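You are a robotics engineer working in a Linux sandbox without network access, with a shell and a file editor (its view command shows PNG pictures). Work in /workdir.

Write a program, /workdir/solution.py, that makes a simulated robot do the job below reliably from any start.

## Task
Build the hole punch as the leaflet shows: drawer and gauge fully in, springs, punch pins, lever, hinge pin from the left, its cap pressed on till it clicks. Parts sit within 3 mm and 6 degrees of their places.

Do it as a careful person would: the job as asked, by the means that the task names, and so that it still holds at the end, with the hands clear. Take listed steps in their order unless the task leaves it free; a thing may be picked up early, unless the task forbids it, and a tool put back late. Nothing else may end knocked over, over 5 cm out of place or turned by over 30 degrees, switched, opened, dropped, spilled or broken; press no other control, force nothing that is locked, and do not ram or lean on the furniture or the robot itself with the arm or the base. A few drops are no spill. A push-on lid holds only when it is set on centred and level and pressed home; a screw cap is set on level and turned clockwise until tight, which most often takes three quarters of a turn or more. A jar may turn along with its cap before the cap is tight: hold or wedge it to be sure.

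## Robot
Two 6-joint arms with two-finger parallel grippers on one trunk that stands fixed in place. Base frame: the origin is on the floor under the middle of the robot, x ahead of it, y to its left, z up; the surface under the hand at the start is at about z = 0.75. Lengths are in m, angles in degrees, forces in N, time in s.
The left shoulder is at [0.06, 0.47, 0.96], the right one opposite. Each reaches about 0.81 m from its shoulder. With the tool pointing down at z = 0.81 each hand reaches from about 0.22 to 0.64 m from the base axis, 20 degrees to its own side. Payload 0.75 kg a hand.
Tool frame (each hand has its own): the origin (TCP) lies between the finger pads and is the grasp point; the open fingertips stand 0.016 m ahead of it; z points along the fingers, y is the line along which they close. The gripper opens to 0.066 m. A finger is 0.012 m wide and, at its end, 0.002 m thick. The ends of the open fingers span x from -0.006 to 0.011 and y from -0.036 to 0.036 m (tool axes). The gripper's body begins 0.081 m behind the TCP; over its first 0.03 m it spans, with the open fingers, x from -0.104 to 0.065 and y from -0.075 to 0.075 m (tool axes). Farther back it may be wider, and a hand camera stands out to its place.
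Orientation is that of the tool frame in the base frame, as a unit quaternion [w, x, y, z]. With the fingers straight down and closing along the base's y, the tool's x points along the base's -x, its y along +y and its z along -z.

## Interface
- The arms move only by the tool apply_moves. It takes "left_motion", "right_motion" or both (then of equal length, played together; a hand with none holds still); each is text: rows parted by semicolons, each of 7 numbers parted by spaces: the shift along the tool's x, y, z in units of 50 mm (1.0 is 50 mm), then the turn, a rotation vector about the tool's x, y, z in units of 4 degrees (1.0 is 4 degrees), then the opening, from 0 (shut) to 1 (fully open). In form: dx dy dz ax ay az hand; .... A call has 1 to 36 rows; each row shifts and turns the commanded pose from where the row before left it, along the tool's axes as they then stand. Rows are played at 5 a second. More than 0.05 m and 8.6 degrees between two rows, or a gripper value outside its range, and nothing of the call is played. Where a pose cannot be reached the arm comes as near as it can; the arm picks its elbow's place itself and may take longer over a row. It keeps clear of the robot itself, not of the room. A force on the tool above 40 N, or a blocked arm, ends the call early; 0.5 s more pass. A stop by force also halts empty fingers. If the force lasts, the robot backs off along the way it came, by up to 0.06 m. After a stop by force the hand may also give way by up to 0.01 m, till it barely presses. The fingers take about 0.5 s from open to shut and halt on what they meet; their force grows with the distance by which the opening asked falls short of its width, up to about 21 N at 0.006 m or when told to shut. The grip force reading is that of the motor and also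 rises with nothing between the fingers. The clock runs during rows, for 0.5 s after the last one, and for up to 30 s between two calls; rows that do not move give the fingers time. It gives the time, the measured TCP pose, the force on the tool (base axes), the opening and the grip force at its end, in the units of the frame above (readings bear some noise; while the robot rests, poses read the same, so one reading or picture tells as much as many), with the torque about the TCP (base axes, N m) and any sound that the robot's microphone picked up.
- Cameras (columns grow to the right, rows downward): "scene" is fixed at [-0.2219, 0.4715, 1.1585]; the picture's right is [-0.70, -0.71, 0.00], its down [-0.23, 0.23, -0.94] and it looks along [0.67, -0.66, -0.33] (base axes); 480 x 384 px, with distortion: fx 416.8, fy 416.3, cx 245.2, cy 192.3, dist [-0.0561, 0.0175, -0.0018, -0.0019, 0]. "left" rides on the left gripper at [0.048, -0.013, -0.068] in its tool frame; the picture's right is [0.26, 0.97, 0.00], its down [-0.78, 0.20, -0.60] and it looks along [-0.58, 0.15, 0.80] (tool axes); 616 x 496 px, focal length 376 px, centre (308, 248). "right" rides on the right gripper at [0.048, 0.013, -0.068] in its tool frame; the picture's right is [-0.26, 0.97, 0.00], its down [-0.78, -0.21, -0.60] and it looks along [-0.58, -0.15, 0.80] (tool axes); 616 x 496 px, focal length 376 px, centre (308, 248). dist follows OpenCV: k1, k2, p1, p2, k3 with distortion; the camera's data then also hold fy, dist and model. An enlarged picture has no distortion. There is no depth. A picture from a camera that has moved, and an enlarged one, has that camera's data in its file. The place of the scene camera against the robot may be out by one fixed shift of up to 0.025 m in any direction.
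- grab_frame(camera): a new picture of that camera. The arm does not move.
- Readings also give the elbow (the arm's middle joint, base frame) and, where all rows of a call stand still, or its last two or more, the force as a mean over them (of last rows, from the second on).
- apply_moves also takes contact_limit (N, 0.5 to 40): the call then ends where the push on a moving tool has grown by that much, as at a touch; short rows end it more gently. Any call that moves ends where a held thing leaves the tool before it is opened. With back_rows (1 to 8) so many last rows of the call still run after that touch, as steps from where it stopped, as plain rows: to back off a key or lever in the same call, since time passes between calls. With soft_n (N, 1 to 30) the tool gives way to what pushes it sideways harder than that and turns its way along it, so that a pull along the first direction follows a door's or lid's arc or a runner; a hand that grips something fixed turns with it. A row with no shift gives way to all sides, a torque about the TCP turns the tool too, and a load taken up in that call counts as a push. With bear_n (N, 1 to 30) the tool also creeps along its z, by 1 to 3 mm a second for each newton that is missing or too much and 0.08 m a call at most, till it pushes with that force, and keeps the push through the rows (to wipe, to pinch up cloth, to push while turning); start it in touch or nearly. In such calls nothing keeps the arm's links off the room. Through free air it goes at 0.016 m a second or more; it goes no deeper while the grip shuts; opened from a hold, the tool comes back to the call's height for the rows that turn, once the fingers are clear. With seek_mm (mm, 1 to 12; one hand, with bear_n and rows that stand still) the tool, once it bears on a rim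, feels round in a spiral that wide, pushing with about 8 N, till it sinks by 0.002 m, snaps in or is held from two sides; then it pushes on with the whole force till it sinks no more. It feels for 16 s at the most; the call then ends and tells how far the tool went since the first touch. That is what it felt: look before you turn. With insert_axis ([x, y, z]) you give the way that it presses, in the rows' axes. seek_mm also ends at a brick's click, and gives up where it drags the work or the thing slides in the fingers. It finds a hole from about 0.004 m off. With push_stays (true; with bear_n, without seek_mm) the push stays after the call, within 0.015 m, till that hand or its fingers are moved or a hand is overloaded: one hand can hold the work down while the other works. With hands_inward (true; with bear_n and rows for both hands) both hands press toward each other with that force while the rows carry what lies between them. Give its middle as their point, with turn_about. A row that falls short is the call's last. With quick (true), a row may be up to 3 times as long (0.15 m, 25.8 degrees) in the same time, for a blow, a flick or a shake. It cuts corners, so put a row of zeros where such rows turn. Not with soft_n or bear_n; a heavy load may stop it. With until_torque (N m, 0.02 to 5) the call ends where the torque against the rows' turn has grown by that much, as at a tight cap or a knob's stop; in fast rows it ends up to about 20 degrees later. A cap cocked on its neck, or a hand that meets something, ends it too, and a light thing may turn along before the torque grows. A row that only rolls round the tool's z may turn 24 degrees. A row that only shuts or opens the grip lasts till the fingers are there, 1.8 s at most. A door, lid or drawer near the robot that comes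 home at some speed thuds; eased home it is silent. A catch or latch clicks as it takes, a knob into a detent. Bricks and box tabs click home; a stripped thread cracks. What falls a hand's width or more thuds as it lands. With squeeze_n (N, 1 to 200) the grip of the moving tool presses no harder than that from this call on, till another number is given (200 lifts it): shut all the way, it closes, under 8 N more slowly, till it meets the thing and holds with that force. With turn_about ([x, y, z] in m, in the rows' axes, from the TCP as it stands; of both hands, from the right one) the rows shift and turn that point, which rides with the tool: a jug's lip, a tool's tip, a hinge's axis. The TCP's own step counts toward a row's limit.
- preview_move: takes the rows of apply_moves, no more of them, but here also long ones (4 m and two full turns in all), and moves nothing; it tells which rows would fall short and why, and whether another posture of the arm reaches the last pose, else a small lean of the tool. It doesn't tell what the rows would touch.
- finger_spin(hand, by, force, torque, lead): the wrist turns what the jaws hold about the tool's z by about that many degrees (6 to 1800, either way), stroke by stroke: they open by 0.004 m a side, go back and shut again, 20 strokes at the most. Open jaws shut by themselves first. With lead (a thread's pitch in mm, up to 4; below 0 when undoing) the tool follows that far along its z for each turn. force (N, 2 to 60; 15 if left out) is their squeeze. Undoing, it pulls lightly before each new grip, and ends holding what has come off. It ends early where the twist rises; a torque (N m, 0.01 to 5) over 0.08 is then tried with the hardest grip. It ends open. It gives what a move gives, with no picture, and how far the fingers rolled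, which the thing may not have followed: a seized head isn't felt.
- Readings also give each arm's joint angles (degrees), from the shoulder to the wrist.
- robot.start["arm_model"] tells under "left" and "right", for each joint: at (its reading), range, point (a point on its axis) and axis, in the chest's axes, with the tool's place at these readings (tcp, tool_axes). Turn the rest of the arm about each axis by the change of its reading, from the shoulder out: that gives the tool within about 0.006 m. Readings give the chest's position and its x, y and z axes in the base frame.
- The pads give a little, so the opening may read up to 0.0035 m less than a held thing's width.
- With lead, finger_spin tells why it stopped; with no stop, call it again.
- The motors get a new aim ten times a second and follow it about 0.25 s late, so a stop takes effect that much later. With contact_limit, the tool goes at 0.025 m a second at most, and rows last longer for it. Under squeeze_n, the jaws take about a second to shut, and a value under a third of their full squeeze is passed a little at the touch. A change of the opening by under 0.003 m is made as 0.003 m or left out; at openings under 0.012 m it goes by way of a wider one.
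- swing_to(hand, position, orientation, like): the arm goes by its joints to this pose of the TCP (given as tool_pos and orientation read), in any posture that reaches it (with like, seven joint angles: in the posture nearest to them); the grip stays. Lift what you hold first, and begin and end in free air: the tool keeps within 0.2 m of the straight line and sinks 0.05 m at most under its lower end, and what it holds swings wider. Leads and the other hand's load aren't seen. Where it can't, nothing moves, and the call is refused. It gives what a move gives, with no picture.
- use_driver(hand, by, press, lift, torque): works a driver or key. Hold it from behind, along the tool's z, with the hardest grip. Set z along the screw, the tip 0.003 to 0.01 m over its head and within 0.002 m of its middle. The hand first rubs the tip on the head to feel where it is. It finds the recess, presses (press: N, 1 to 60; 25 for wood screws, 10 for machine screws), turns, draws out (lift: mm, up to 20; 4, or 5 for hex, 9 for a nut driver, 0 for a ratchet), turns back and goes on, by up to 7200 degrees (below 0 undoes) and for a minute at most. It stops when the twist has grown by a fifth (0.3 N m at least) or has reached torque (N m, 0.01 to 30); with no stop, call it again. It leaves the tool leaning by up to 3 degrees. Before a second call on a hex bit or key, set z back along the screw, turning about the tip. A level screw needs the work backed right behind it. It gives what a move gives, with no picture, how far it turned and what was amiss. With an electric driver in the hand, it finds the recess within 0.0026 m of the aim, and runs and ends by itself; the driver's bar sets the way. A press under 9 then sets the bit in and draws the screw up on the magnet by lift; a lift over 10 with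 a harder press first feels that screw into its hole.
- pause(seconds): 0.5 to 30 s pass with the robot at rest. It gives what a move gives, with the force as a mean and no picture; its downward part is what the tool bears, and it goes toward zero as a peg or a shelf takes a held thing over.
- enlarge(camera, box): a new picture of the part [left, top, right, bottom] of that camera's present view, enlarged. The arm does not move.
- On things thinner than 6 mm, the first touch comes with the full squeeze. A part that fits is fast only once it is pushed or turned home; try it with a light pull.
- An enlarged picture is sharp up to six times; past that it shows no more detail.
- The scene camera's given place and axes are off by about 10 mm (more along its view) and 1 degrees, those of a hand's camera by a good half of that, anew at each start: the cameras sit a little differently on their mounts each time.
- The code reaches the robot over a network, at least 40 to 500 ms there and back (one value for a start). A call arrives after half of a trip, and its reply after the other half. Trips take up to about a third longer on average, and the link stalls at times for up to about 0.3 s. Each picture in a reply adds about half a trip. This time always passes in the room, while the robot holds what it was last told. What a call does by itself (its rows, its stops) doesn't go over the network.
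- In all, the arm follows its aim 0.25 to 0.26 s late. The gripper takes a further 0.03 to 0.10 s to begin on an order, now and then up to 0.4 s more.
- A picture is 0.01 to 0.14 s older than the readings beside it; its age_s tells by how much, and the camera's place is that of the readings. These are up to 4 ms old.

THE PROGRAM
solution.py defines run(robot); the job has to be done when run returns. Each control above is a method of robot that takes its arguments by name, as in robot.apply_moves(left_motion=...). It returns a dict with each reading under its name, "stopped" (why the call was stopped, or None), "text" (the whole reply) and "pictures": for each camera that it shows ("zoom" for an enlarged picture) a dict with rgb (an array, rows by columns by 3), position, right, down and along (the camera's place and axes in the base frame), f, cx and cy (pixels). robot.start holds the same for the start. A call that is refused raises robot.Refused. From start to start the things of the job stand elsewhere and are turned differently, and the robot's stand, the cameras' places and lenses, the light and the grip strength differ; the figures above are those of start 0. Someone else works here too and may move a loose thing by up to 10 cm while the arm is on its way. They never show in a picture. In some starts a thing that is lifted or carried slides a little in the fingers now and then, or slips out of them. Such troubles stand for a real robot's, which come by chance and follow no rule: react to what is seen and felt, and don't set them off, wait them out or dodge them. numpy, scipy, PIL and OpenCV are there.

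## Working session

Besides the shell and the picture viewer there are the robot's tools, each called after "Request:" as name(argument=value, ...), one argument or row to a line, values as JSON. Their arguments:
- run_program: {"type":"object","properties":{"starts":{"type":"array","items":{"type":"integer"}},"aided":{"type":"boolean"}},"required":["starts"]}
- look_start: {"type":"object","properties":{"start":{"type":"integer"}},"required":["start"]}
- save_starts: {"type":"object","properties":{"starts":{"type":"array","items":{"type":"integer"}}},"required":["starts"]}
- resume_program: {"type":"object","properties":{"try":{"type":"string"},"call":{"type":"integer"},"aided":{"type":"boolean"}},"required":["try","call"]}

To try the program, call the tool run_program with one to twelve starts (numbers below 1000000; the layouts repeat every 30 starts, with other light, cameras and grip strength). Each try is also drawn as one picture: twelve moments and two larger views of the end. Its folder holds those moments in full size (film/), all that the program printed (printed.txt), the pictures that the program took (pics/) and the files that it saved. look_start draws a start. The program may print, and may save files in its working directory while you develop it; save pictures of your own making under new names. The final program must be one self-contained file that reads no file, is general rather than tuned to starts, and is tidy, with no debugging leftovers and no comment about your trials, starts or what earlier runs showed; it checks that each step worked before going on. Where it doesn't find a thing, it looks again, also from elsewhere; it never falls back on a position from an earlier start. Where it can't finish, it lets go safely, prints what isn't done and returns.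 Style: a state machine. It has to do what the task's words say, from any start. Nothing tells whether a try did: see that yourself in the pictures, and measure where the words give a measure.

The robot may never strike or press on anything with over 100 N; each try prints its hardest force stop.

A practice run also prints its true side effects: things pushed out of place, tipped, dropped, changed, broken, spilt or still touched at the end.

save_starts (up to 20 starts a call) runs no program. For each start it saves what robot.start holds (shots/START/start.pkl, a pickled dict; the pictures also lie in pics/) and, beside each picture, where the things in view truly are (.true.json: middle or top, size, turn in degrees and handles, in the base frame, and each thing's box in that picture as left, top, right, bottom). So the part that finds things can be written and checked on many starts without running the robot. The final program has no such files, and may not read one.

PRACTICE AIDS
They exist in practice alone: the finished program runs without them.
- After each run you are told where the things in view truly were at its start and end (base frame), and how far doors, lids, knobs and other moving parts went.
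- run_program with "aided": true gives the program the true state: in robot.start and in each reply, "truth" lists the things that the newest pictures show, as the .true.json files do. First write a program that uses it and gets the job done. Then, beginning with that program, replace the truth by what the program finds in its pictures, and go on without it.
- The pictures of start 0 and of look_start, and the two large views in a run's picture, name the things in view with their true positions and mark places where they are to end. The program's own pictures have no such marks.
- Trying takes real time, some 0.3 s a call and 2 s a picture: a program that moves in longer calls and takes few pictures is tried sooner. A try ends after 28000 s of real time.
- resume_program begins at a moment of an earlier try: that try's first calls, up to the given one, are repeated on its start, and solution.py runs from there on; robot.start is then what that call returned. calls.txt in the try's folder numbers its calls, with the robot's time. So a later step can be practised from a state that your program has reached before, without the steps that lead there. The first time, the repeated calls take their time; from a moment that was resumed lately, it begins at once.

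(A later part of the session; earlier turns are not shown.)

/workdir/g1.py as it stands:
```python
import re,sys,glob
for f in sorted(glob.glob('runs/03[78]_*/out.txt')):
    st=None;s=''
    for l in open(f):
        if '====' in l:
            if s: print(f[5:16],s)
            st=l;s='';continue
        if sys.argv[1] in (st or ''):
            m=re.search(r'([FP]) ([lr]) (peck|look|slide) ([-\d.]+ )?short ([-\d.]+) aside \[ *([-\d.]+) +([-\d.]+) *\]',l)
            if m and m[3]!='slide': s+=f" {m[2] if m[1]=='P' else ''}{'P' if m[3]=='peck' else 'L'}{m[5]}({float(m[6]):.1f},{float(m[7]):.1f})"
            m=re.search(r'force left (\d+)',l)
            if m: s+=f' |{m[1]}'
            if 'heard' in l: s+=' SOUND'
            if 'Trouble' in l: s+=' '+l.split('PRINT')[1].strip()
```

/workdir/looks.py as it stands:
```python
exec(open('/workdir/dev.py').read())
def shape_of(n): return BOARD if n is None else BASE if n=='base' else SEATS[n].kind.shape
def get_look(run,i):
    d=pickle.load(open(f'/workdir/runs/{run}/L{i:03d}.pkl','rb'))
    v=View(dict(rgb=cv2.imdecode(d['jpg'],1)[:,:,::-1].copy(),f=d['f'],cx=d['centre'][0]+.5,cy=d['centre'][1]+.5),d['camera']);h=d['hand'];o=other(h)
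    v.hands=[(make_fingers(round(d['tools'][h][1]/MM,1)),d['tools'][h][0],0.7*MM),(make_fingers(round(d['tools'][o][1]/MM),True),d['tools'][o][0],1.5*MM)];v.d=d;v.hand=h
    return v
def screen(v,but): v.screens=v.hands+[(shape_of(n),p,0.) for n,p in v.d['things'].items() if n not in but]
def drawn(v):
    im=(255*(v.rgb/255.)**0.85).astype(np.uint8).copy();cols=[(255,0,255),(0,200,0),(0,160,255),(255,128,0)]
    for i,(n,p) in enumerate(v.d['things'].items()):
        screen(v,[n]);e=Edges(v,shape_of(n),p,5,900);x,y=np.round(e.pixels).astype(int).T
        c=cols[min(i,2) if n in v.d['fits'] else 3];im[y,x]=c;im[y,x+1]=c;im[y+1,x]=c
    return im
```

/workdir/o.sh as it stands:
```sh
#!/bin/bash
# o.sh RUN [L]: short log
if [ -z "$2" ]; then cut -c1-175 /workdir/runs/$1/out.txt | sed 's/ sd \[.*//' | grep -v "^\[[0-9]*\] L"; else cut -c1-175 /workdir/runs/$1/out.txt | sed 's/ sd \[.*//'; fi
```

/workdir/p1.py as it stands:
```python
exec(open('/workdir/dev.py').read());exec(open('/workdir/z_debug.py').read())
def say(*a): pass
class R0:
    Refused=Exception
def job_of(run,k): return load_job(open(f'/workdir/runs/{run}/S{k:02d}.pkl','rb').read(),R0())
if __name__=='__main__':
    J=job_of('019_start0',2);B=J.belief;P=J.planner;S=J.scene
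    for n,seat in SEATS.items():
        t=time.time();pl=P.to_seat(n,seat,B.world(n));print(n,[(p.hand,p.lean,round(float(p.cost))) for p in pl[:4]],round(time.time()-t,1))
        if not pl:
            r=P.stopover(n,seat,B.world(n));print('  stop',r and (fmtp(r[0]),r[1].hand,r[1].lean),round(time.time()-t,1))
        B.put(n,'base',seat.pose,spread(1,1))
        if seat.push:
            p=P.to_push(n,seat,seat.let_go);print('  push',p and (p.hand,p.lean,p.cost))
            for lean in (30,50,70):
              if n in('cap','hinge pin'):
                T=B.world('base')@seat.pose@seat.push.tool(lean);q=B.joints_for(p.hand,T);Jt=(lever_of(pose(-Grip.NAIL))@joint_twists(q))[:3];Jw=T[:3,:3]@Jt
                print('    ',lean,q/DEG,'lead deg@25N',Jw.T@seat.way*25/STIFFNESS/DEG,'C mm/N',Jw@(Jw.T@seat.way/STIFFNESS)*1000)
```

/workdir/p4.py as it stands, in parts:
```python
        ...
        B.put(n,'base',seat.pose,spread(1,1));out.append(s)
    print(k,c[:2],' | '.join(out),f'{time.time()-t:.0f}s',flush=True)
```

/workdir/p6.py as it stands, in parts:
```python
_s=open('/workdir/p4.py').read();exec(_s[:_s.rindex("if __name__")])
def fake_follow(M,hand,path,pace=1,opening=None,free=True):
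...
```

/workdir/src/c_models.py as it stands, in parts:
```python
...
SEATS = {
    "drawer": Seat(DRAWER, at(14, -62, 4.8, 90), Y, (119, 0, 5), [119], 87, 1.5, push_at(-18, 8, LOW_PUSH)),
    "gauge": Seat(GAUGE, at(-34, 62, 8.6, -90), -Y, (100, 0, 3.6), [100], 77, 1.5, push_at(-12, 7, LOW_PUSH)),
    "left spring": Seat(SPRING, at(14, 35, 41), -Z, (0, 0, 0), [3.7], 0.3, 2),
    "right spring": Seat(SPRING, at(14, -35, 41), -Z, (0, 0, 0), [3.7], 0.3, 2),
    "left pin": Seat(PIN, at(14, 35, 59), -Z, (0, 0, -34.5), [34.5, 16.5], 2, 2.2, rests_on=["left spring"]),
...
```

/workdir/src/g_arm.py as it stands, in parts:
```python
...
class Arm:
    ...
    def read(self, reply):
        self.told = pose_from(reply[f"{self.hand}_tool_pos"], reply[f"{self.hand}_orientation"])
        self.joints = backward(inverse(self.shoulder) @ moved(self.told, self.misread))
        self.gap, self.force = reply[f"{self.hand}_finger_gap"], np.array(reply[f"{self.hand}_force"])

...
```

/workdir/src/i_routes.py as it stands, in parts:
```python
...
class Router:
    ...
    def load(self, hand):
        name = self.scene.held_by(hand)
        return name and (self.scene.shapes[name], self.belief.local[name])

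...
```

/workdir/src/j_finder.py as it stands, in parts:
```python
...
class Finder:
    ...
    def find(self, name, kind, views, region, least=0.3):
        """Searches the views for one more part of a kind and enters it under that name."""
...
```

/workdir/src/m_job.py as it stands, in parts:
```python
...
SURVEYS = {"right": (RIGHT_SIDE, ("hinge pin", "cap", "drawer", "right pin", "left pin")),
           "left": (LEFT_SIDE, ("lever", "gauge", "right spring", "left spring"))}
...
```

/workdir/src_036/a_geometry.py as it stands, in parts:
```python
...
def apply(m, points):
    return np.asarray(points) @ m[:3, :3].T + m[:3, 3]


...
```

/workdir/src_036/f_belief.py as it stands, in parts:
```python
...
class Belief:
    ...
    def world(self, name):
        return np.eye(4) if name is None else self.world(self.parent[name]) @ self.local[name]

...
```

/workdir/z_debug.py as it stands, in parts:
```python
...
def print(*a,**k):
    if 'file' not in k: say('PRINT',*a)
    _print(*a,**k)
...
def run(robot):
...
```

```bash
cd /workdir; sed -i 's/03\[78\]_/038_/' g1.py; for p in 'insert drawer' 'insert gauge' 'insert left pin' 'insert right pin' 'insert lever' 'insert cap'; do echo "# $p"; python3 g1.py "$p" | grep -v start41 | cut -c5-560; done
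```

```text
# insert drawer
start36  L129.1(1.6,-0.5) L124.8(1.5,-0.3) P113.7(0.0,-0.3) L113.4(0.3,-0.2) L86.7(0.6,0.2)
start38  L129.0(0.6,-0.4) L124.3(0.0,0.1) P114.2(0.2,-0.2) L113.8(0.3,-0.3) L85.8(0.4,-0.1)
start39  L128.6(0.5,-0.7) L125.1(-1.2,-0.0) P116.8(0.9,0.7) P116.5(0.8,0.7) L116.1(0.8,0.6) L88.3(0.4,-0.7) L85.2(0.3,0.1)
start48  L131.7(-2.7,2.8) L122.8(-0.1,1.0) P117.5(1.2,1.1) P116.3(-0.4,0.7) L117.3(-1.0,0.0) L125.1(0.2,-0.1) P120.2(0.5,2.5) P116.2(-0.8,-0.7) L115.5(-0.9,-0.3) L88.8(-0.4,0.3) L86.0(0.3,0.3)
start52  L131.0(-1.4,-0.6) L125.7(1.5,1.6) L123.0(-1.7,0.4) P119.8(1.7,2.1) P116.9(0.9,0.3) P114.4(-0.1,-0.7) L114.0(-0.1,-0.4) L86.8(-0.4,-0.1)
start65  L131.7(-1.0,-2.1) L123.2(-0.4,-0.8) P115.2(-1.1,-0.2) L114.7(-0.8,-0.1) L87.2(-0.3,0.5)
start87  L131.5(0.1,0.1) L124.2(-1.2,0.0) P114.1(0.3,0.0) L113.9(0.4,-0.4) L86.0(-0.1,0.0)
# insert gauge
start36  L117.4(-1.5,-3.5) L105.2(1.1,0.0) P96.7(-0.3,-0.8) L96.8(-0.3,-1.1) L78.3(0.6,-0.6) L77.9(-0.0,-0.5)
start38  L113.7(-0.8,2.7) L106.8(0.7,0.5) P94.4(0.1,-0.0) L94.3(-0.1,0.0) L77.5(-0.0,-0.5)
start39  L110.6(2.2,0.7) L105.5(-1.3,-0.9) P96.1(0.2,-0.4) L96.2(-0.3,-0.5) L79.7(-0.1,-0.5) L77.1(-0.3,-0.4)
start48  L119.2(0.1,1.2) L103.8(0.3,-0.2) P98.1(0.5,-2.0) P100.6(-0.1,-0.5) P100.6(0.4,-0.8) P100.5(0.5,-0.2) L101.2(0.6,-0.3) L105.2(1.2,-0.2) P100.3(-1.3,-2.4) P98.9(-0.4,-1.9) P100.0(-0.6,-0.3) P100.0(-0.6,-0.2) L100.9(-0.1,-0.3) L105.1(-1.4,-0.1) P98.8(0.0,-2.4) P101.1(-2.2,-2.0) P101.0(0.9,-0.9) P101.0(-0.3,0.2) L101.2(0.3,0.4) L104.9(-0.2,-0.4) P100.6(-1.3,-2.6) P99.0(0.5,-2.0) P100.7(-2.2,0.1) P98.8(0.5,-1.7) L99.0(0.2,-1.9) L106.4(-0.5,-0.6) P98.9(0.2,-1.7) P100.4(-2.2,-1.4) P98.5(0.2,-2.0) P100.5(-0.5,1.0) L101.0(-0.1,1.1) L106.6(0.5,-1.4) P
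start48  L112.7(0.3,1.2) L106.7(-1.3,-1.0) P98.3(-0.1,-0.4) P98.2(-0.1,-0.4) P98.3(-0.2,-0.4) P97.5(0.7,-0.9) L97.9(-0.0,-0.3) L104.0(-0.1,2.0) L105.7(0.5,0.4) P97.0(-0.5,-0.4) L97.2(-0.6,-0.4) L78.8(-0.5,-0.2) L77.7(0.1,-0.4)
start52  Trouble in insert: the left hand was stopped on its way: stopped in row 7 (left hand): the held thing left the tool; the commanded pose is now the measured one
start52  L114.0(0.2,0.4) L104.6(0.8,-0.2) P96.0(0.1,-0.8) L96.1(-0.3,-0.6) L78.6(0.0,-0.5) L77.1(0.0,-0.2)
start65  L111.5(0.5,-1.9) L104.2(0.1,-0.2) P96.7(1.8,-0.3) L96.6(1.4,-0.3) L81.0(0.2,0.1) L77.2(0.1,-0.4)
start87  L114.1(0.2,0.5) L106.8(1.3,0.3) P96.9(0.5,-1.0) L96.4(0.5,-1.3) L84.1(0.4,1.1) L75.7(0.1,-0.4)
# insert left pin
start36  L45.9(-3.2,0.1) L40.5(0.5,-1.2) P30.8(-1.1,0.3) L30.5(-1.0,-0.0) L21.9(-0.2,1.0) P11.6(-0.1,-0.1) L11.3(-0.3,-0.2) L1.7(0.3,0.6)
start38  L47.0(-1.1,2.4) L39.0(-0.7,0.8) P31.1(1.1,-0.2) L30.9(1.3,-0.3) L22.0(0.7,-0.1) P13.9(0.0,-0.1) L13.6(0.3,0.1) L4.3(-0.2,0.3) L1.7(0.3,-0.6)
start39  L42.6(0.5,1.3) L36.0(0.9,2.1) L36.8(0.6,1.7) L39.6(3.1,-0.1) P28.9(-1.3,-0.1) L29.0(-2.5,1.4) L20.1(-1.2,1.5) L21.1(-0.0,-1.2) P10.6(-0.8,1.3) L10.4(-0.9,1.2) L2.8(-0.5,0.3)
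start48  L44.5(-0.9,2.4) L39.8(-1.1,-0.5) P27.9(-2.1,0.0) L27.3(-2.0,-0.3) L19.9(-0.1,1.0) P8.9(0.1,0.9) L8.7(-0.2,1.1) L0.8(-0.3,0.7)
start52  L46.3(1.8,-1.6) L39.7(0.3,0.4) P30.7(0.9,0.0) L30.1(0.7,0.2) L21.0(-0.0,0.8) P11.9(0.3,-0.7) L11.7(0.4,-0.2) L1.9(0.1,0.5)
start65  L47.4(-0.9,0.4) L40.1(0.2,1.1) P30.0(-1.0,-0.9) L30.1(-1.1,-0.5) L21.6(0.2,-0.4) P11.7(-0.6,0.4) L11.4(-0.4,0.2) L2.3(0.5,-0.5)
start87  L48.0(-0.9,0.8) L39.7(0.4,0.3) P30.2(0.9,-0.1) L29.8(0.9,0.2) L22.0(0.8,0.0) P12.7(-0.0,-0.6) L12.5(-0.2,-0.7) L3.7(0.8,-0.8) L1.3(-0.2,0.2)
# insert right pin
start36  L43.6(-0.5,0.9) L40.1(-1.2,-0.4) P34.8(4.0,-2.5) P31.0(-0.7,-1.9) L30.7(-1.1,-1.5) L21.7(0.3,0.4) P16.0(1.4,-1.0) P13.6(-0.0,-0.1) L13.4(-0.2,-0.1) L2.5(0.7,0.2)
start38  L47.3(1.3,-0.4) L40.3(-0.4,1.3) P34.6(-0.4,-3.8) P30.7(0.2,1.4) L30.0(-0.1,0.9) L23.1(0.8,-0.5) P14.2(0.5,0.3) L14.0(0.5,-0.1) L3.1(-0.1,-0.3)
start39  L47.0(-1.5,1.5) L39.4(-0.1,0.5) P30.7(-0.7,-1.6) L30.4(-0.9,-1.4) L20.7(-1.2,0.2) P15.7(1.2,-0.8) P12.0(-0.1,-0.2) L11.7(0.0,-0.0) L2.8(0.0,0.0)
start48  L46.2(-0.5,1.4) L37.9(-0.3,1.6) P29.2(0.5,0.6) L28.2(0.4,0.9) L17.8(-0.9,0.7) L20.7(-0.5,0.1) P12.0(-0.5,-0.5) L11.6(-0.4,-0.2) L5.2(-0.2,-0.2) L5.1(0.9,-0.7) L4.9(1.0,-0.8)
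start52  L47.8(-1.0,-0.3) L39.5(1.0,0.7) P30.0(1.3,-1.7) L29.6(1.1,-0.8) L20.8(0.3,0.5) P10.5(-0.0,-0.1) L10.4(-0.2,0.1) L1.3(0.2,-0.3)
start65  L47.4(1.9,1.0) L39.7(-0.4,1.0) P29.9(1.1,-0.6) L29.4(0.6,-1.2) L21.6(0.8,-0.5) P11.9(0.8,-0.4) L11.6(0.7,-0.5) L3.6(0.4,-0.2) L0.7(0.6,-0.6)
start87  L47.8(0.2,-1.5) L40.3(-1.1,-0.3) P31.2(-0.9,-1.0) L30.7(-1.3,-0.9) L20.5(-0.2,-0.4) P11.9(-0.3,-0.9) L11.4(-0.5,-1.0) L2.4(0.1,-0.9)
# insert lever
start36  L32.4(-0.7,-0.4) L25.9(-0.6,1.0) P15.2(-0.8,0.0) L15.0(-1.0,0.2) L11.2(0.4,-0.7) P0.2(-0.3,0.2) L0.3(-0.5,0.3)
start38  L33.5(-0.7,1.5) L24.8(-0.6,-0.1) P18.6(0.4,-2.8) P18.3(-0.6,0.7) P14.4(-0.4,0.3) L15.3(-0.3,0.6) L10.1(0.2,0.1) P0.7(0.7,-0.6) L0.5(0.1,-0.5)
start39  L29.6(-0.2,-0.8) L22.2(-0.6,-1.2) L25.5(0.2,-0.1) P18.4(1.4,2.6) P15.2(0.2,0.1) L15.6(0.5,-0.2) L10.7(-0.3,0.3) P1.0(0.8,0.5) L1.0(0.4,0.5)
start48  L30.6(0.8,-2.2) L24.6(-1.4,-0.8) P19.3(0.4,2.1) P14.0(-1.0,-0.1) L13.1(-1.0,0.0) L8.3(0.0,-0.1) P-0.3(0.4,0.0) L0.0(-0.3,0.3)
start52  L31.4(-0.3,-0.4) L24.4(-1.3,-0.7) P18.7(-0.1,-2.5) P19.0(-0.2,0.7) P18.5(1.0,0.7) P16.1(0.6,0.1) L17.1(-0.2,0.3) L11.2(0.3,0.6) P1.0(0.5,-0.7) L0.2(0.3,-0.5)
start65  L32.0(-1.6,0.4) L26.3(-1.0,-0.9) P14.0(-0.4,0.3) L13.7(-0.9,0.5) L9.8(0.1,-0.3) P-0.0(0.0,0.2) L-0.2(-0.0,0.1)
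start87  L32.5(-1.2,0.1) L25.0(-1.1,2.1) L25.9(-0.9,-0.1) P17.7(0.8,-1.1) P17.4(0.6,-1.4) L18.8(0.4,-1.6) L25.1(0.3,0.4) P18.2(-0.2,-2.6) P17.7(1.5,0.9) P15.4(-0.5,0.0) L17.7(0.3,0.3) L24.5(1.8,-0.4) L23.9(-1.0,0.7) P14.9(0.5,-0.4) L14.7(0.6,-0.1) L10.3(0.4,0.0) P0.2(-0.1,0.4) L-0.1(-0.3,0.5)
# insert cap
start36  L25.0(-0.4,-1.1) lL13.1(-2.0,0.7) lL-0.2(1.3,-0.9) L15.9(0.5,0.2) P7.5(0.4,0.8) L7.4(0.5,0.7) L2.5(-0.2,0.5) lL-0.1(1.3,-0.3)
start38  L23.8(-1.2,-1.6) lL13.6(0.8,0.2) lL-0.2(1.1,-1.3) L17.1(0.7,-0.2) P9.0(-0.6,0.7) L8.5(-0.4,0.8) L2.3(-0.4,0.4) lL-0.3(2.0,-0.6)
start39  L24.0(0.3,-2.2) lL12.5(-2.6,-1.2) lL-0.6(1.8,-1.2) L16.1(0.8,0.6) P8.6(0.3,-0.4) L8.8(0.6,-0.2) L3.0(0.3,-0.0) lL-0.6(1.8,-0.7)
start48  L25.3(1.3,-1.4) lL17.2(-2.0,0.0) lL-0.1(2.2,-0.8) L16.7(-0.0,-1.9) L16.4(-0.4,-0.3) P8.5(1.1,0.2) L8.6(1.0,0.2) L2.1(0.6,0.1) lL-0.1(2.3,-0.3)
start52  L24.5(-0.1,-0.8) lL14.7(-2.5,-1.6) lL-0.3(2.5,-0.2) L16.8(0.9,-0.1) P8.7(0.6,1.1) L8.4(0.7,1.0) L4.6(0.6,0.6) L1.8(0.6,-0.1) lL-0.0(2.8,0.9)
start65  L24.4(-0.7,-0.2) lL13.7(0.3,0.6) lL-0.3(0.7,-2.0) L16.1(1.3,-0.7) P8.4(0.3,-0.0) L8.4(0.3,0.0) L2.1(0.6,0.1) lL-0.2(1.2,-1.8)
start87  L24.8(-1.4,0.0) lL14.2(0.9,0.8) lL-0.4(1.1,-2.6) L16.5(0.4,1.3) P7.9(1.1,0.9) L7.9(0.8,0.9) L1.4(0.5,0.2) lL-0.1(1.3,-1.9)
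```

```bash
cd /workdir; ./o.sh 038_start48 L | awk '/==== .*(pick|relay|insert) gauge/{p=1} /==== .*check gauge/{p=0} p' | grep -v "slide\|peck" | cut -c1-150 | sed -n '1,48p'
```

```text
[99] ==== S09 pick gauge ('left', 20) cpu 85 t 254.4
[101] L42 left z1.0 board:0.74/326(0.6,0.2d) base:0.80/233(0.8,0.2d) gauge:0.88/104(0.5,1.3d)
[102] L43 left z1.0 board:0.73/337(0.2,0.0d) base:0.78/239(0.1,0.0d) gauge:0.91/114(0.3,0.6d)
[104] L44 left z1.0 board:0.74/324(0.4,0.1d) base:0.76/277(0.4,0.1d) gauge:0.82/146(0.7,0.8d)
[110] L45 left z1.0 board:0.61/150(0.3,0.0d) gauge:0.79/119(2.2,4.5d)
[110] picked gauge left 20 gap 10.0 slip [-0.   -0.7  -5.21  1.56 -3.93  1.29]
[110] ==== S10 insert gauge ('left', 20) cpu 87 t 284.3
[112] L46 left z1.0 board:0.93/193(1.2,0.2d) base:0.74/181(0.2,0.0d)
[113] watch right True [-184.59  -53.05  266.18]
[114] L47 right z1.0 board:0.77/309(1.3,0.3d) base:0.79/303(0.3,0.0d)
[116] L48 right z1.0 board:0.77/238(0.2,0.1d) base:0.79/303(0.2,0.0d) gauge:0.56/43(1.2,1.5d)
[117] L49 right z5.0 board:0.91/125(0.1,0.0d) base:0.92/126(0.1,0.1d) gauge:0.81/138(5.8,1.5d)
[118] L50 left z1.0 board:0.84/45(0.4,0.1d) base:0.76/144(0.6,0.1d) gauge:0.90/109(0.4,1.3d)
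[119] L51 left z1.8 base:0.71/52(0.1,0.0d) gauge:0.81/101(0.2,0.4d)
[119]    F l look short 119.2 aside [0.1 1.2] rot [-0.1 -2.8  0.4] F [ 3.7 -1.8 -2.6] base [0.26 0.22] 0.1
[121] L52 right z5.0 board:0.85/126(0.1,0.0d) base:0.90/173(0.2,0.1d) gauge:0.84/130(0.8,0.5d)
[122] L53 left z1.8 board:0.60/37(0.7,0.1d) base:0.71/38(0.1,0.0d) gauge:0.77/102(0.1,0.2d)
[122]    F l look short 103.8 aside [ 0.3 -0.2] rot [-0.5  0.2  0. ] F [ 1.6 -0.7 -1.2] base [0.07 0.19] 0.1
[127] L54 right z5.0 board:0.84/135(0.1,0.0d) base:0.89/185(0.2,0.1d) gauge:0.86/100(0.3,0.3d)
[128] L55 left z1.8 board:0.85/58(0.7,0.1d) base:0.82/27(0.3,0.0d) gauge:0.79/103(0.1,0.1d)
[128]    F l look short 101.2 aside [ 0.6 -0.3] rot [-0.1  0.4 -0.3] F [-8.3 10.3  3.2] base [0.07 0.15] 0.1
[130] L56 right z5.0 board:0.90/127(0.1,0.0d) base:0.90/166(0.2,0.0d) gauge:0.83/155(1.0,0.3d)
[131] L57 left z1.8 board:0.84/32(0.4,0.0d) base:0.80/31(0.4,0.0d) gauge:0.77/100(0.1,0.1d)
[131]    F l look short 105.2 aside [ 1.2 -0.2] rot [-0.4 -0.1 -0.5] F [-0.1  0.6 -1.8] base [-0.02  0.16] 0.1
[136] L58 right z5.0 board:0.87/137(0.0,0.0d) base:0.88/187(0.5,0.2d) gauge:0.88/100(0.4,0.2d)
[137] L59 left z1.8 board:0.86/62(0.4,0.0d) base:0.88/24(0.2,0.1d) gauge:0.81/92(0.1,0.1d)
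[137]    F l look short 100.9 aside [-0.1 -0.3] rot [ 0.   0.3 -0.1] F [-7.4  9.8  1.8] base [-0.12 -0.19] 0.3
[139] L60 right z5.0 board:0.89/132(0.1,0.0d) base:0.91/180(0.2,0.1d) gauge:0.84/134(0.5,0.2d)
[140] L61 left z1.8 board:0.84/30(0.0,0.0d) base:0.82/32(0.3,0.0d) gauge:0.80/91(0.0,0.1d)
[140]    F l look short 105.1 aside [-1.4 -0.1] rot [-0.1 -0.2  0. ] F [ 3.1 -1.9 -2. ] base [-0.1  -0.28] 0.3
[145] L62 right z5.0 board:0.88/137(0.1,0.0d) base:0.86/186(0.2,0.1d) gauge:0.90/104(0.4,0.2d)
[146] L63 left z1.8 board:0.85/69(0.2,0.0d) base:0.83/24(0.2,0.0d) gauge:0.80/93(0.1,0.0d)
[146]    F l look short 101.2 aside [0.3 0.4] rot [ 0.1  0.4 -0.1] F [-8.7  8.9  3.2] base [-0.16 -0.42] 0.4
[148] L64 right z5.0 board:0.88/130(0.1,0.0d) base:0.91/177(0.1,0.0d) gauge:0.86/137(0.6,0.1d)
[149] L65 left z1.8 board:0.63/35(0.4,0.1d) base:0.65/37(0.2,0.0d) gauge:0.81/92(0.1,0.0d)
[149]    F l look short 104.9 aside [-0.2 -0.4] rot [-0.2 -0.  -0.3] F [ 0.9 -2.7 -2.3] base [-0.22 -0.55] 0.4
[154] L66 right z5.0 board:0.87/138(0.0,0.0d) base:0.90/193(0.2,0.1d) gauge:0.93/92(0.3,0.1d)
[155] L67 left z1.8 board:0.85/75(0.5,0.1d) base:0.90/26(0.2,0.1d) gauge:0.85/89(0.0,0.0d)
[155]    F l look short 99.0 aside [ 0.2 -1.9] rot [-0.2  0.  -0.1] F [-7.3  7.1  1.7] base [-0.08 -0.56] 0.4
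[157] L68 right z5.0 board:0.89/129(0.0,0.0d) base:0.91/171(0.2,0.0d) gauge:0.88/147(0.5,0.1d)
[158] L69 left z1.8 board:0.83/25(0.4,0.0d) base:0.84/32(0.4,0.0d) gauge:0.81/94(0.0,0.0d)
[158]    F l look short 106.4 aside [-0.5 -0.6] rot [-0.1 -0.  -0.1] F [ 1.9 -0.5 -1.6] base [-0.09 -0.55] 0.4
[163] L70 right z5.0 board:0.88/136(0.1,0.0d) base:0.89/187(0.2,0.1d) gauge:0.89/106(0.4,0.1d)
[164] L71 left z1.8 board:0.84/77(0.6,0.0d) base:0.92/20(0.1,0.0d) gauge:0.81/96(0.0,0.0d)
[164]    F l look short 101.0 aside [-0.1  1.1] rot [ 0.1  0.1 -0. ] F [-7.1  8.   1.6] base [-0.13 -0.66] 0.5
[166] L72 right z5.0 board:0.90/129(0.1,0.0d) base:0.92/162(0.1,0.0d) gauge:0.86/152(0.8,0.1d)
[167] L73 left z1.8 board:0.70/24(0.3,0.0d) base:0.74/33(0.1,0.0d) gauge:0.81/95(0.0,0.0d)
[167]    F l look short 106.6 aside [ 0.5 -1.4] rot [-0.3 -0.2 -0.3] F [ 0.5 -1.1 -1.5] base [-0.09 -0.67] 0.4
```

```bash
cd /workdir; cat show.py; python3 show.py 038_start48 44,45,52,54,66,67 3 0.85
```

```text
exec(open('/workdir/looks.py').read())
I=[int(a) for a in sys.argv[2].split(',')]
sheet([drawn(get_look(sys.argv[1],i)) for i in I],int(sys.argv[3]) if len(sys.argv)>3 else 3,tags=I,scale=float(sys.argv[4]) if len(sys.argv)>4 else 0.85)
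```

View /workdir/pics/a.png

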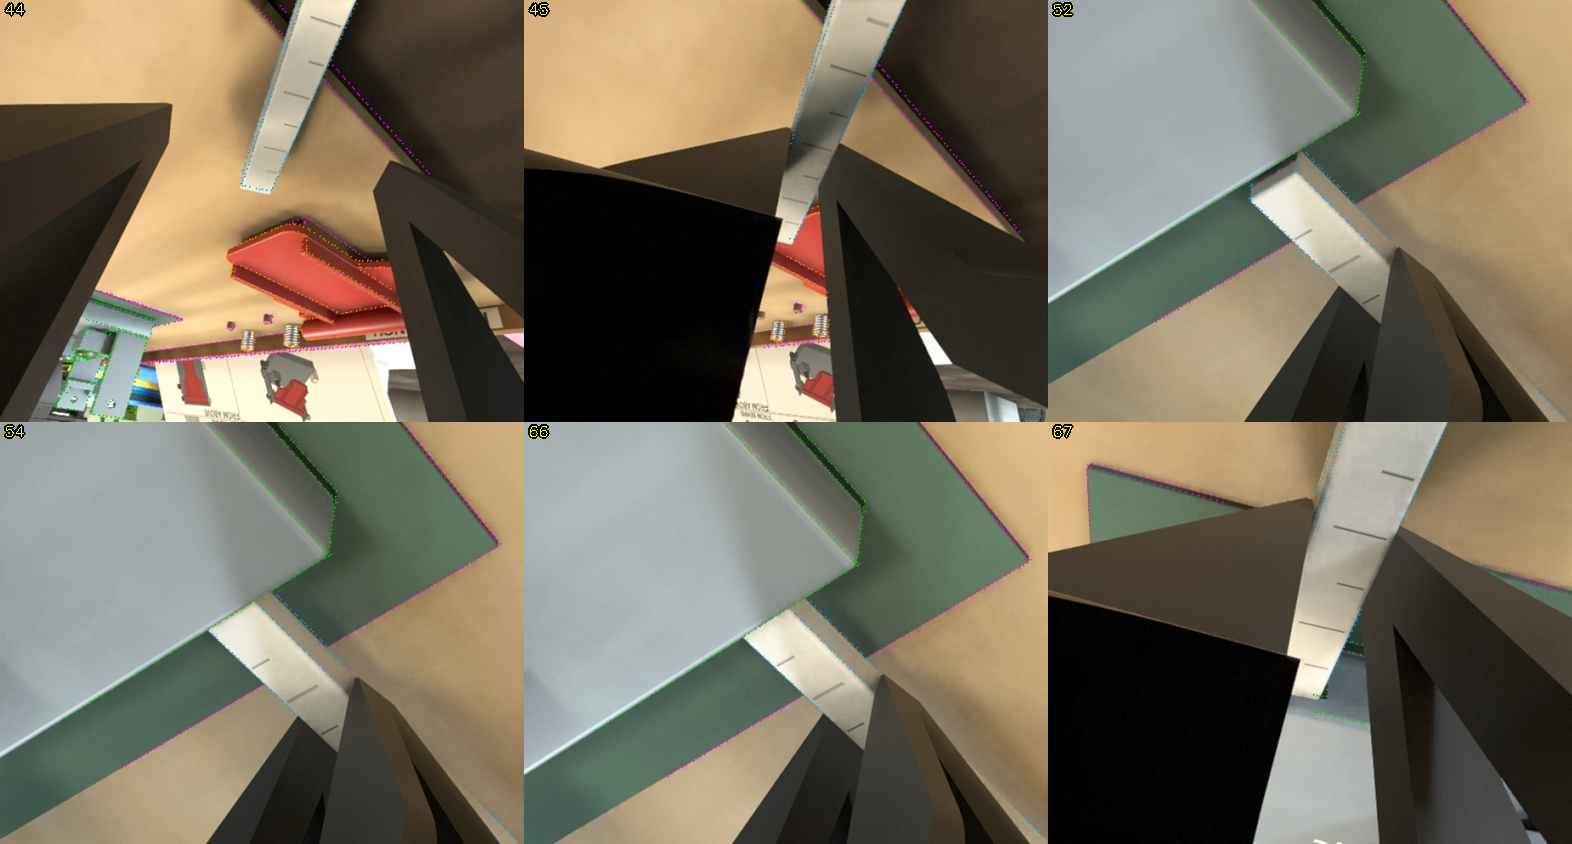

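```bash
cd /workdir; for n in drawer gauge "left pin" "right pin" "left spring" "right spring" "hinge pin" cap lever; do echo -n "$n: "; grep -h "find $n " runs/03[678]_*/out.txt | sed 's/.*merit \([-0-9.]\{1,4\}\).*/\1/' | tr '\n' ' '; echo; done; ./o.sh 038_start65 L | awk -F'[][]' '($2>=295 && $2<=326)||($2>=373&&$2<=386)' | cut -c1-150
```

```text
drawer: [22] find drawer [  -2.18 -245.97    1.51] [   0.4     0.87 -132.43] cpu 15 [22] find drawer [ -54.76 -146.73    1.06] [  -0.12    0.83 -100.64] cpu 15 [22] find drawer [ -65.2  -246.59    1.15] [-2.38  1.01 72.81] cpu 16 [22] find drawer [ -72.79 -281.42    1.48] [-0.31  1.17 39.3 ] cpu 16 [70] find drawer [ -65.1  -276.12    1.19] [-0.12  1.87 46.3 ] cpu 77 1.31 1.62 1.08 1.04 1.95 2.34 1.42 2.30 2.08 1.39 1.75 2.39 1.22 2.35 1.57 1.32 1.90 
gauge: [39] find gauge [-81.98 307.23   0.07] [  0.13   0.11 -90.05] cpu 66 [128] find gauge [-74.16 305.93  -0.18] [  0.11   0.35 -95.17] cpu 81 [152] find gauge [-73.68 300.54   0.08] [  1.09  -1.16 -95.56] cpu 87 [39] find gauge [-74.74 393.19  -0.34] [ -0.91  -1.13 -61.64] cpu 65 [41] find gauge [-81.97 306.95  -0.1 ] [ -0.27   0.08 -90.02] cpu 31 [41] find gauge [-45.95 293.13  -0.28] [-0.39 -0.51 92.82] cpu 67 1.38 1.17 2.24 1.13 2.07 1.46 2.11 1.71 1.53 1.72 1.97 1.28 2.07 1.47 1.79 1.85 
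left pin: [22] find left pin [ 133.36 -126.76   34.37] [ 0.11  0.61 -0.16] cpu 55 [22] find left pin [ 103.2  -168.58   22.43] [ 0.92 47.69 -2.08] cpu 54 [22] find left pin [  96.02 -159.73   34.23] [-0.51  0.49  0.17] cpu 19 [22] find left pin [ 113.76 -174.88   33.12] [  19.81    0.11 -178.25] cpu 55 0.55 0.26 0.50 0.37 0.98 0.60 0.44 0.60 0.21 0.35 0.39 0.30 1.06 0.29 0.52 0.36 0.23 0.29 0.13 0.12 0.46 
right pin: [22] find right pin [117.35 -52.76  34.37] [-0.17  0.39 -0.18] cpu 16 [22] find right pin [107.28 -69.85  34.23] [-0.31  0.15 -0.02] cpu 17 [22] find right pin [124.87 -84.02  34.24] [ 0.24 -0.26  0.12] cpu 17 [22] find right pin [113.55 -72.13  34.58] [-0.18  0.03 -0.03] cpu 17 0.65 1.18 1.31 1.00 0.93 0.74 0.81 0.82 1.28 1.04 1.55 1.57 1.28 0.55 0.32 -0.2 0.20 0.19 0.45 0.03 0.53 0.74 
left spring: [39] find left spring [115.7   91.97  -0.1 ] [-0.32  0.4   0.  ] cpu 68 [39] find left spring [134.02 118.37  -0.11] [0.02 0.22 0.05] cpu 67 [41] find left spring [135.98  95.26   0.12] [ 0.11  0.02 -0.06] cpu 34 [41] find left spring [110.39 201.11  -0.01] [-0.51  0.27 -0.12] cpu 70 [248] find left spring False cpu 116 [255] find left spring [147.61 303.22   6.27] [ 65.18  71.93 -65.07] cpu 126 [267] find left spring False cpu 130 [273] find left spring False cpu 139 [281] find left spring False cpu 151 [286] find left spring False cpu 173 0.72 0.36 0.88 0.97 0.82 0.55 0.57 0.63 0.62 0.49 1.15 1.16 0.91 1.01 0.41 
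right spring: [39] find right spring [103.82 175.59   0.04] [-0.23  0.4   0.02] cpu 67 [39] find right spring [136.   174.29   0.04] [0.02 0.45 0.4 ] cpu 66 [41] find right spring [144.68 175.22   0.32] [0.36 0.06 0.02] cpu 33 [41] find right spring [144.21 113.18   0.  ] [0.06 0.12 0.05] cpu 68 0.88 0.59 1.11 0.97 0.84 0.95 0.61 0.20 0.56 0.78 0.76 0.70 1.05 1.32 1.46 0.97 0.42 
hinge pin: [22] find hinge pin [  55.52 -209.47   12.58] [ -0.03  -0.46 -89.8 ] cpu 4 [22] find hinge pin [  58.43 -209.7    12.08] [  1.87   1.4  -90.66] cpu 4 [22] find hinge pin [  61.12 -197.8    12.37] [ -1.3   -1.19 -90.77] cpu 4 [22] find hinge pin [  55.74 -209.4    11.82] [  2.2    2.05 -88.52] cpu 4 0.67 0.94 0.90 0.97 0.81 0.79 1.24 0.62 0.67 0.72 0.82 0.84 0.70 0.94 
cap: [22] find cap [ 114.87 -269.78   12.28] [ 0.05 -0.07 89.82] cpu 5 [22] find cap [ 114.86 -269.83   11.67] [ 0.38 -0.19 90.75] cpu 5 [22] find cap [ 114.74 -269.56   11.84] [ 0.35  0.06 90.45] cpu 5 [22] find cap [ 114.92 -269.62   11.72] [ 0.19 -0.21 90.  ] cpu 5 0.99 0.81 1.49 1.07 1.30 1.73 0.59 1.69 1.34 1.33 1.24 1.18 1.12 1.53 
lever: [39] find lever [ 98.71 275.08  18.67] [-0.16  0.35 -0.11] cpu 58 [39] find lever [ 99.01 275.    18.44] [-0.13  0.07 -0.1 ] cpu 57 [41] find lever [ 99.03 275.18  18.17] [-0.28  0.46 -0.13] cpu 23 [41] find lever [ 98.92 275.32  17.82] [-0.34  0.17 -0.06] cpu 59 1.83 1.18 1.78 1.22 1.34 1.43 1.36 1.19 1.39 1.24 1.14 1.44 1.99 1.79 1.56 
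[295] L142 left z5.0 board:0.96/43(0.0,0.0d) base:0.82/490(0.1,0.0d) left pin:0.79/96(0.5,0.5d)
[295] examine left pin True [0.34 0.28 0.75]
[295] check left pin choose [0.34 0.28 0.75] [0.15 0.42 0.34] [-0.55  0.5  14.88] base [ 0.38 -0.82  0.45] [0.06 0.07 0.44]
[295] ==== S31 choose left pin ('right', 20) cpu 123 t 644.5
[295] ==== S32 pick right pin ('right', 20) cpu 124 t 644.5
[297] L143 right z1.0 board:0.86/430(0.5,0.1d) base:0.74/291(0.1,0.0d) right pin:0.54/53(1.4,0.7d)
[298] L144 right z3.1 board:0.76/264(0.1,0.1d) right pin:0.43/173(0.4,0.3d)
[298] PRINT Trouble in pick: the right pin is not where it was
[298] ==== S33 recover right pin ('right', 20) cpu 125 t 654.7
[303] L145 left z1.0 board:0.99/352(0.9,0.2d) base:0.80/390(0.3,0.1d)
[305] ==== S34 choose right pin ('right', 20) cpu 125 t 687.5
[305] ==== S35 locate right pin ('right', 20) cpu 125 t 687.5
[307] L146 right z1.0 board:0.86/490(0.3,0.1d) base:0.70/262(0.2,0.1d)
[309] L147 right z1.0 board:0.85/490(0.3,0.1d) base:0.62/214(0.2,0.0d)
[311] L148 right z1.0 board:0.88/490(0.5,0.1d) base:0.74/114(0.1,0.0d)
[311] find right pin [ 114.77 -172.93   32.14] [  23.79   10.67 -129.94] merit 0.5504581689834595 cpu 142
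[311] ==== S36 choose right pin ('right', 20) cpu 142 t 699.5
[311] ==== S37 pick right pin ('right', 20) cpu 143 t 699.5
[313] L149 right z1.0 board:0.80/490(0.6,0.1d) right pin:0.54/51(2.7,2.0d)
[314] L150 right z3.1 board:0.85/182(0.3,0.1d) right pin:0.42/166(0.8,0.7d)
[314] PRINT Trouble in pick: the right pin is not where it was
[314] ==== S38 recover right pin ('right', 20) cpu 144 t 724.0
[318] L151 left z1.0 board:0.99/350(0.8,0.2d) base:0.80/392(0.3,0.1d)
[320] ==== S39 choose right pin ('right', 20) cpu 144 t 751.9
[320] ==== S40 locate right pin ('right', 20) cpu 144 t 751.9
[322] L152 right z1.0 board:0.86/490(0.3,0.1d) base:0.71/256(0.3,0.1d)
[324] L153 right z1.0 board:0.83/490(0.2,0.1d) base:0.60/212(0.2,0.1d)
[326] L154 right z1.0 board:0.88/490(0.4,0.1d) base:0.74/116(0.1,0.0d)
[326] find right pin False merit 0.3230536699295044 cpu 160
[373] L174 right z1.0 board:0.72/451(0.2,0.0d) base:0.74/214(0.0,0.0d)
[373] find right pin [ 114.98 -173.19   32.73] [  24.21    9.04 -137.27] merit 0.5394744396209716 cpu 405
[373] ==== S44 choose right pin ('right', 20) cpu 405 t 1038.3
[373] ==== S45 pick right pin ('right', 20) cpu 406 t 1038.3
[376] L175 right z1.0 board:0.80/490(0.5,0.1d) right pin:0.55/48(2.7,1.3d)
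[377] L176 right z3.1 board:0.80/191(0.3,0.1d) right pin:0.75/136(5.0,10.9d)
[379] L177 right z2.6 board:0.78/203(0.3,0.2d) right pin:0.90/148(2.9,9.2d)
[385] L178 right z2.2 board:0.92/127(0.5,0.1d) right pin:0.82/188(0.2,1.2d)
[385] picked right pin right 20 gap 12.6 slip [-1.07 -0.2   0.47  0.41 -0.89 -0.28]
[385] ==== S46 insert right pin ('right', 20) cpu 407 t 1095.7
```

```bash
cd /workdir; python3 show.py 038_start65 143,144,177,146,147,148 3 0.85
```

```text
(no output)
```

View /workdir/pics/a.png

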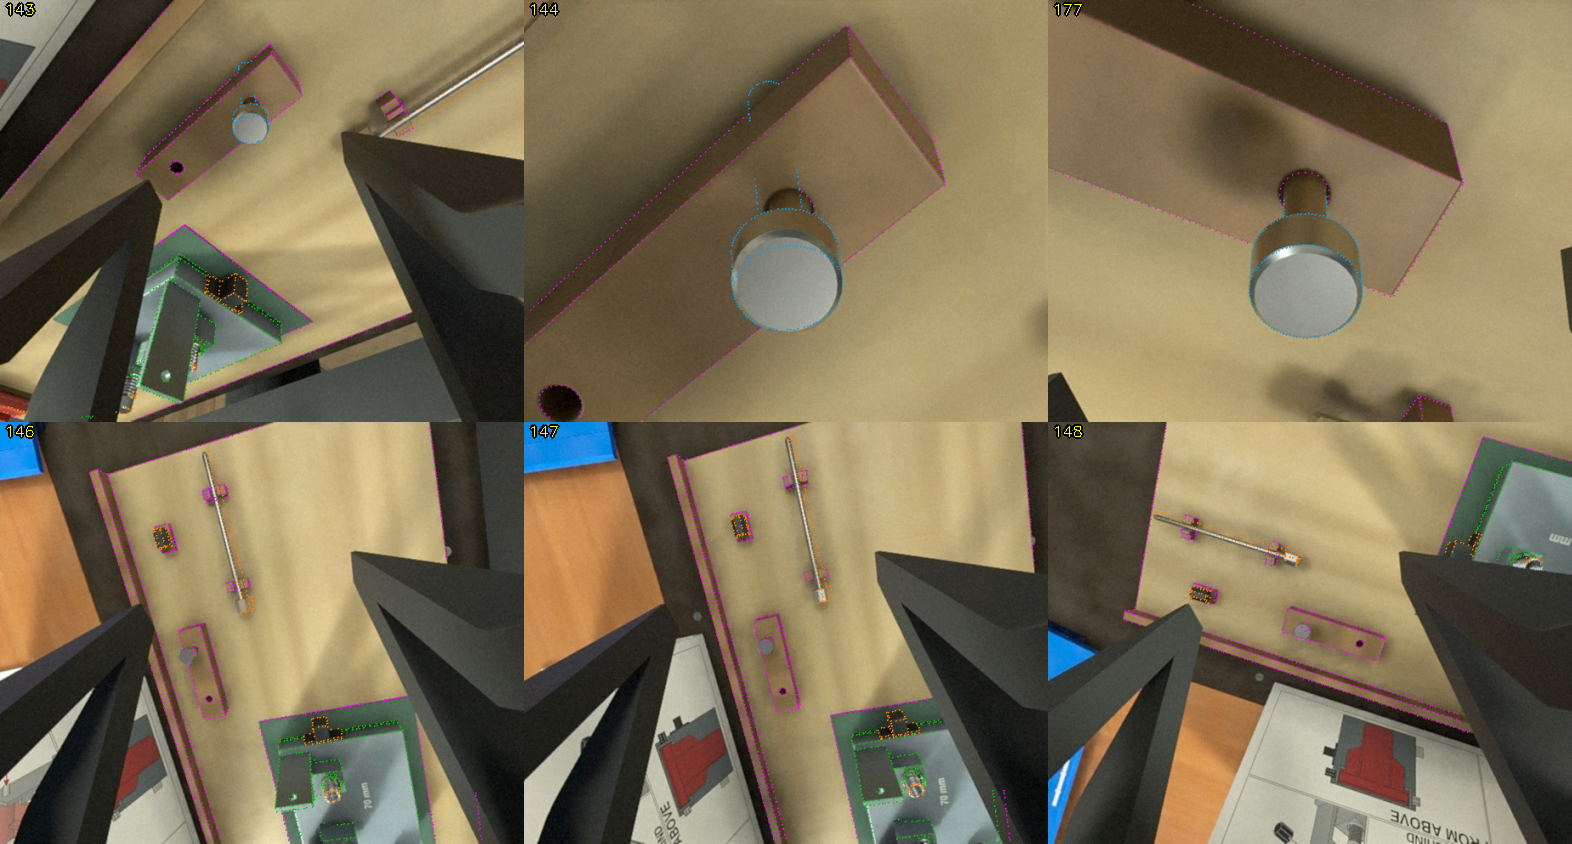

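```bash
cd /workdir; ls runs/038_start65 | grep -v "^L\|^S" ; cat dev.py | head -40; sed -n 1,25p p4.py
```

```text
calls.txt
film
film.png
out.txt
pics
printed.txt
solution.py
track.txt
import pickle,glob,sys,time,json,os
for _f in sorted(glob.glob('/workdir/src/[a-y]_*.py')): exec(compile(open(_f).read(),_f,'exec'))
np.set_printoptions(precision=3,suppress=True,linewidth=170)
def load(run): return pickle.load(open(f'/workdir/runs/{run}/log.pkl','rb'))
def campose(p): return pose(p['position'],Rotation.from_matrix(np.c_[p['right'],p['down'],p['along']]).as_matrix())
def overlay(view,items,scale=1,gain=None):
    im=view.rgb.astype(np.float32)
    if gain: im=255*(im/255)**gain
    im=cv2.resize(im.astype(np.uint8),None,fx=scale,fy=scale,interpolation=cv2.INTER_CUBIC)
    cols=[(255,0,255),(0,255,0),(0,200,255),(255,128,0),(255,0,0),(0,0,255)]
    for k,(sh,pl) in enumerate(items):
        e=Edges(view,sh,pl,step=4.0/scale,most=3000)
        for p in e.pixels:
            x,y=np.round((p+0.5)*scale-0.5).astype(int); im[y,x]=cols[k%6]
            if scale<2: im[y,x+1]=cols[k%6]
    return im
def sheet(ims,cols=3,out='/workdir/pics/a.png',tags=None,scale=1):
    ims=[np.ascontiguousarray(cv2.resize(i,None,fx=scale,fy=scale,interpolation=cv2.INTER_AREA) if scale!=1 else i.copy()) for i in ims]
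    for i,t in zip(ims,tags or []): cv2.putText(i,str(t),(4,14),0,0.5,(0,0,0),3); cv2.putText(i,str(t),(4,14),0,0.5,(255,255,0),1)
    while len(ims)%cols: ims.append(ims[0]*0)
    cv2.imwrite(out,np.vstack([np.hstack(ims[i:i+cols]) for i in range(0,len(ims),cols)])[:,:,::-1])
def fmt(M): return f"{M[:3,3]*1000} {turn_vector(M[:3,:3])/DEG}"
exec(open('/workdir/p1.py').read().split("if __name__")[0])
def layout(k):
    T={}
    for f in glob.glob(f'/workdir/shots/{k}/pics/*.true.json'):
        for t in json.load(open(f))['things']:
            if not any(np.allclose(t['centre'],u['centre']) for u in T.setdefault(t['name'],[])): T[t['name']].append(t)
    J=job_of('034_start0',2);B=J.belief;c=np.r_[T['punch base'][0]['centre'][:2],0.762]
    B.local['stand']=moved(B.local['stand'],np.array([0.375,-0.05,0.762])-c)
    for n,kind in SEATS.items(): J.scene.shapes[n]=kind.kind.shape
    J.scene.shapes['base']=BASE
    def put(n,t,yaw):
        k=SEATS[n].kind;m=pose(rotation=turn(Z*yaw*DEG))@k.rests[0];p=np.array(t['centre'])-c
        B.local[n]=moved(m,(p-apply(m,k.shape.middle))*(X+Y))
    for t in T.get('chip drawer',[])[:1]: put('drawer',t,t['yaw']+180)
    for t in T.get('paper gauge',[])[:1]: put('gauge',t,t['yaw'])
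    for nm,tn in(('spring','return spring'),('pin','punch pin')):
        for side,t in zip(('left','right'),sorted(T.get(tn,[]),key=lambda t:-t['centre'][1])): put(f'{side} {nm}',t,0)
    for n,tn in(('lever','punch lever'),('hinge pin','hinge pin'),('cap','pin cap')):
        if tn not in T: continue
        off=np.array(T[tn][0]['centre'])-c-apply(B.local[n],SEATS[n].kind.shape.middle)
        if np.linalg.norm(off[:2])>0.004: print('   moved',n,off,T[tn][0])
    return J,c
if __name__=='__main__':
  for k in map(int,sys.argv[1:]):
    J,c=layout(k);B=J.belief;P=J.planner;out=[];t=time.time()
```

```bash
cd /workdir; cat > h1.py <<'E'
# offline survey search on saved looks
_s=open('/workdir/p4.py').read();exec(_s[:_s.rindex("if __name__")]);exec(open('/workdir/looks.py').read().split('\n',1)[1])
def truth(k):
    T={}
    for f in glob.glob(f'/workdir/shots/{k%30}/pics/*.true.json'):
        for t in json.load(open(f))['things']:
            if not any(np.allclose(t['centre'],u['centre']) for u in T.setdefault(t['name'],[])): T[t['name']].append(t)
    c=np.r_[T['punch base'][0]['centre'][:2],0.762]
    return {n:[(np.array(t['centre'])-c,t['yaw']) for t in v] for n,v in T.items()}
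TN={'drawer':'chip drawer','gauge':'paper gauge','spring':'return spring','pin':'punch pin','lever':'punch lever','hinge pin':'hinge pin','cap':'pin cap'}
def survey_views(run):
    V={'left':[],'right':[]}
    for l in open(f'/workdir/runs/{run}/out.txt'):
        if 'S02' in l: break
        w=l.split()
        if w[1][0]=='L' and w[1][1:].isdigit(): V[w[2]].append(int(w[1][1:]))
    return V
def redo(run,names=None):
    J=job_of(run,2);S=J.scene;T=truth(int(run.split('start')[1]));V=survey_views(run);out=[]
    old={n:J.belief.world(n) for n in S.shapes if n in SEATS}
    for n in old:
        if names is None or n.split()[-1] in names and n!='hinge pin': del S.shapes[n]
    for h,(region,ns) in SURVEYS.items():
        views=[get_look(run,i) for i in V[h]]
        for n in ns:
            if n in S.shapes: continue
            t=time.time();ok=J.finder.find(n,SEATS[n].kind,views,region);s=f'{n[0]}{n.split()[-1][:3]} {J.finder.merit or 0:.2f}'
            if ok:
                P=J.belief.world(n);m=apply(P,SEATS[n].kind.shape.middle);c=T.get(TN.get(n) or TN[n.split()[-1]],[])
                e=min([np.linalg.norm(m-p)*1000 for p,y in c] or [-1]);tilt=np.degrees(np.arccos(min(1,abs(P[2,:3]).max())))
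                s+=f' e{e:.0f}'+(f' t{tilt:.0f}' if tilt>2 else '')+('!!' if e>5 else '')
            else: s+=' NONE!!'
            out.append(s+f' {time.time()-t:.0f}s')
    print(run,' | '.join(out),flush=True);return J
if __name__=='__main__':
    names=None if sys.argv[1]=='all' else sys.argv[1].split(',')
    for r in sys.argv[2:]: redo(r,names)
E
ls -d runs/03[5-8]_* | xargs -n1 basename | tr '\n' ' '; python3 h1.py pin,spring 038_start65
```

```text
035_start23 036_start0 036_start18 036_start23 036_start5 037_start32 037_start35 037_start46 037_start53 037_start56 037_start57 038_start36 038_start38 038_start39 038_start41 038_start48 038_start52 038_start65 038_start87 038_start65 rpin 1.26 e0 1s | lpin 0.35 e7 t17!! 37s | rspr 0.94 e1 1s | lspr 0.92 e0 1s
```

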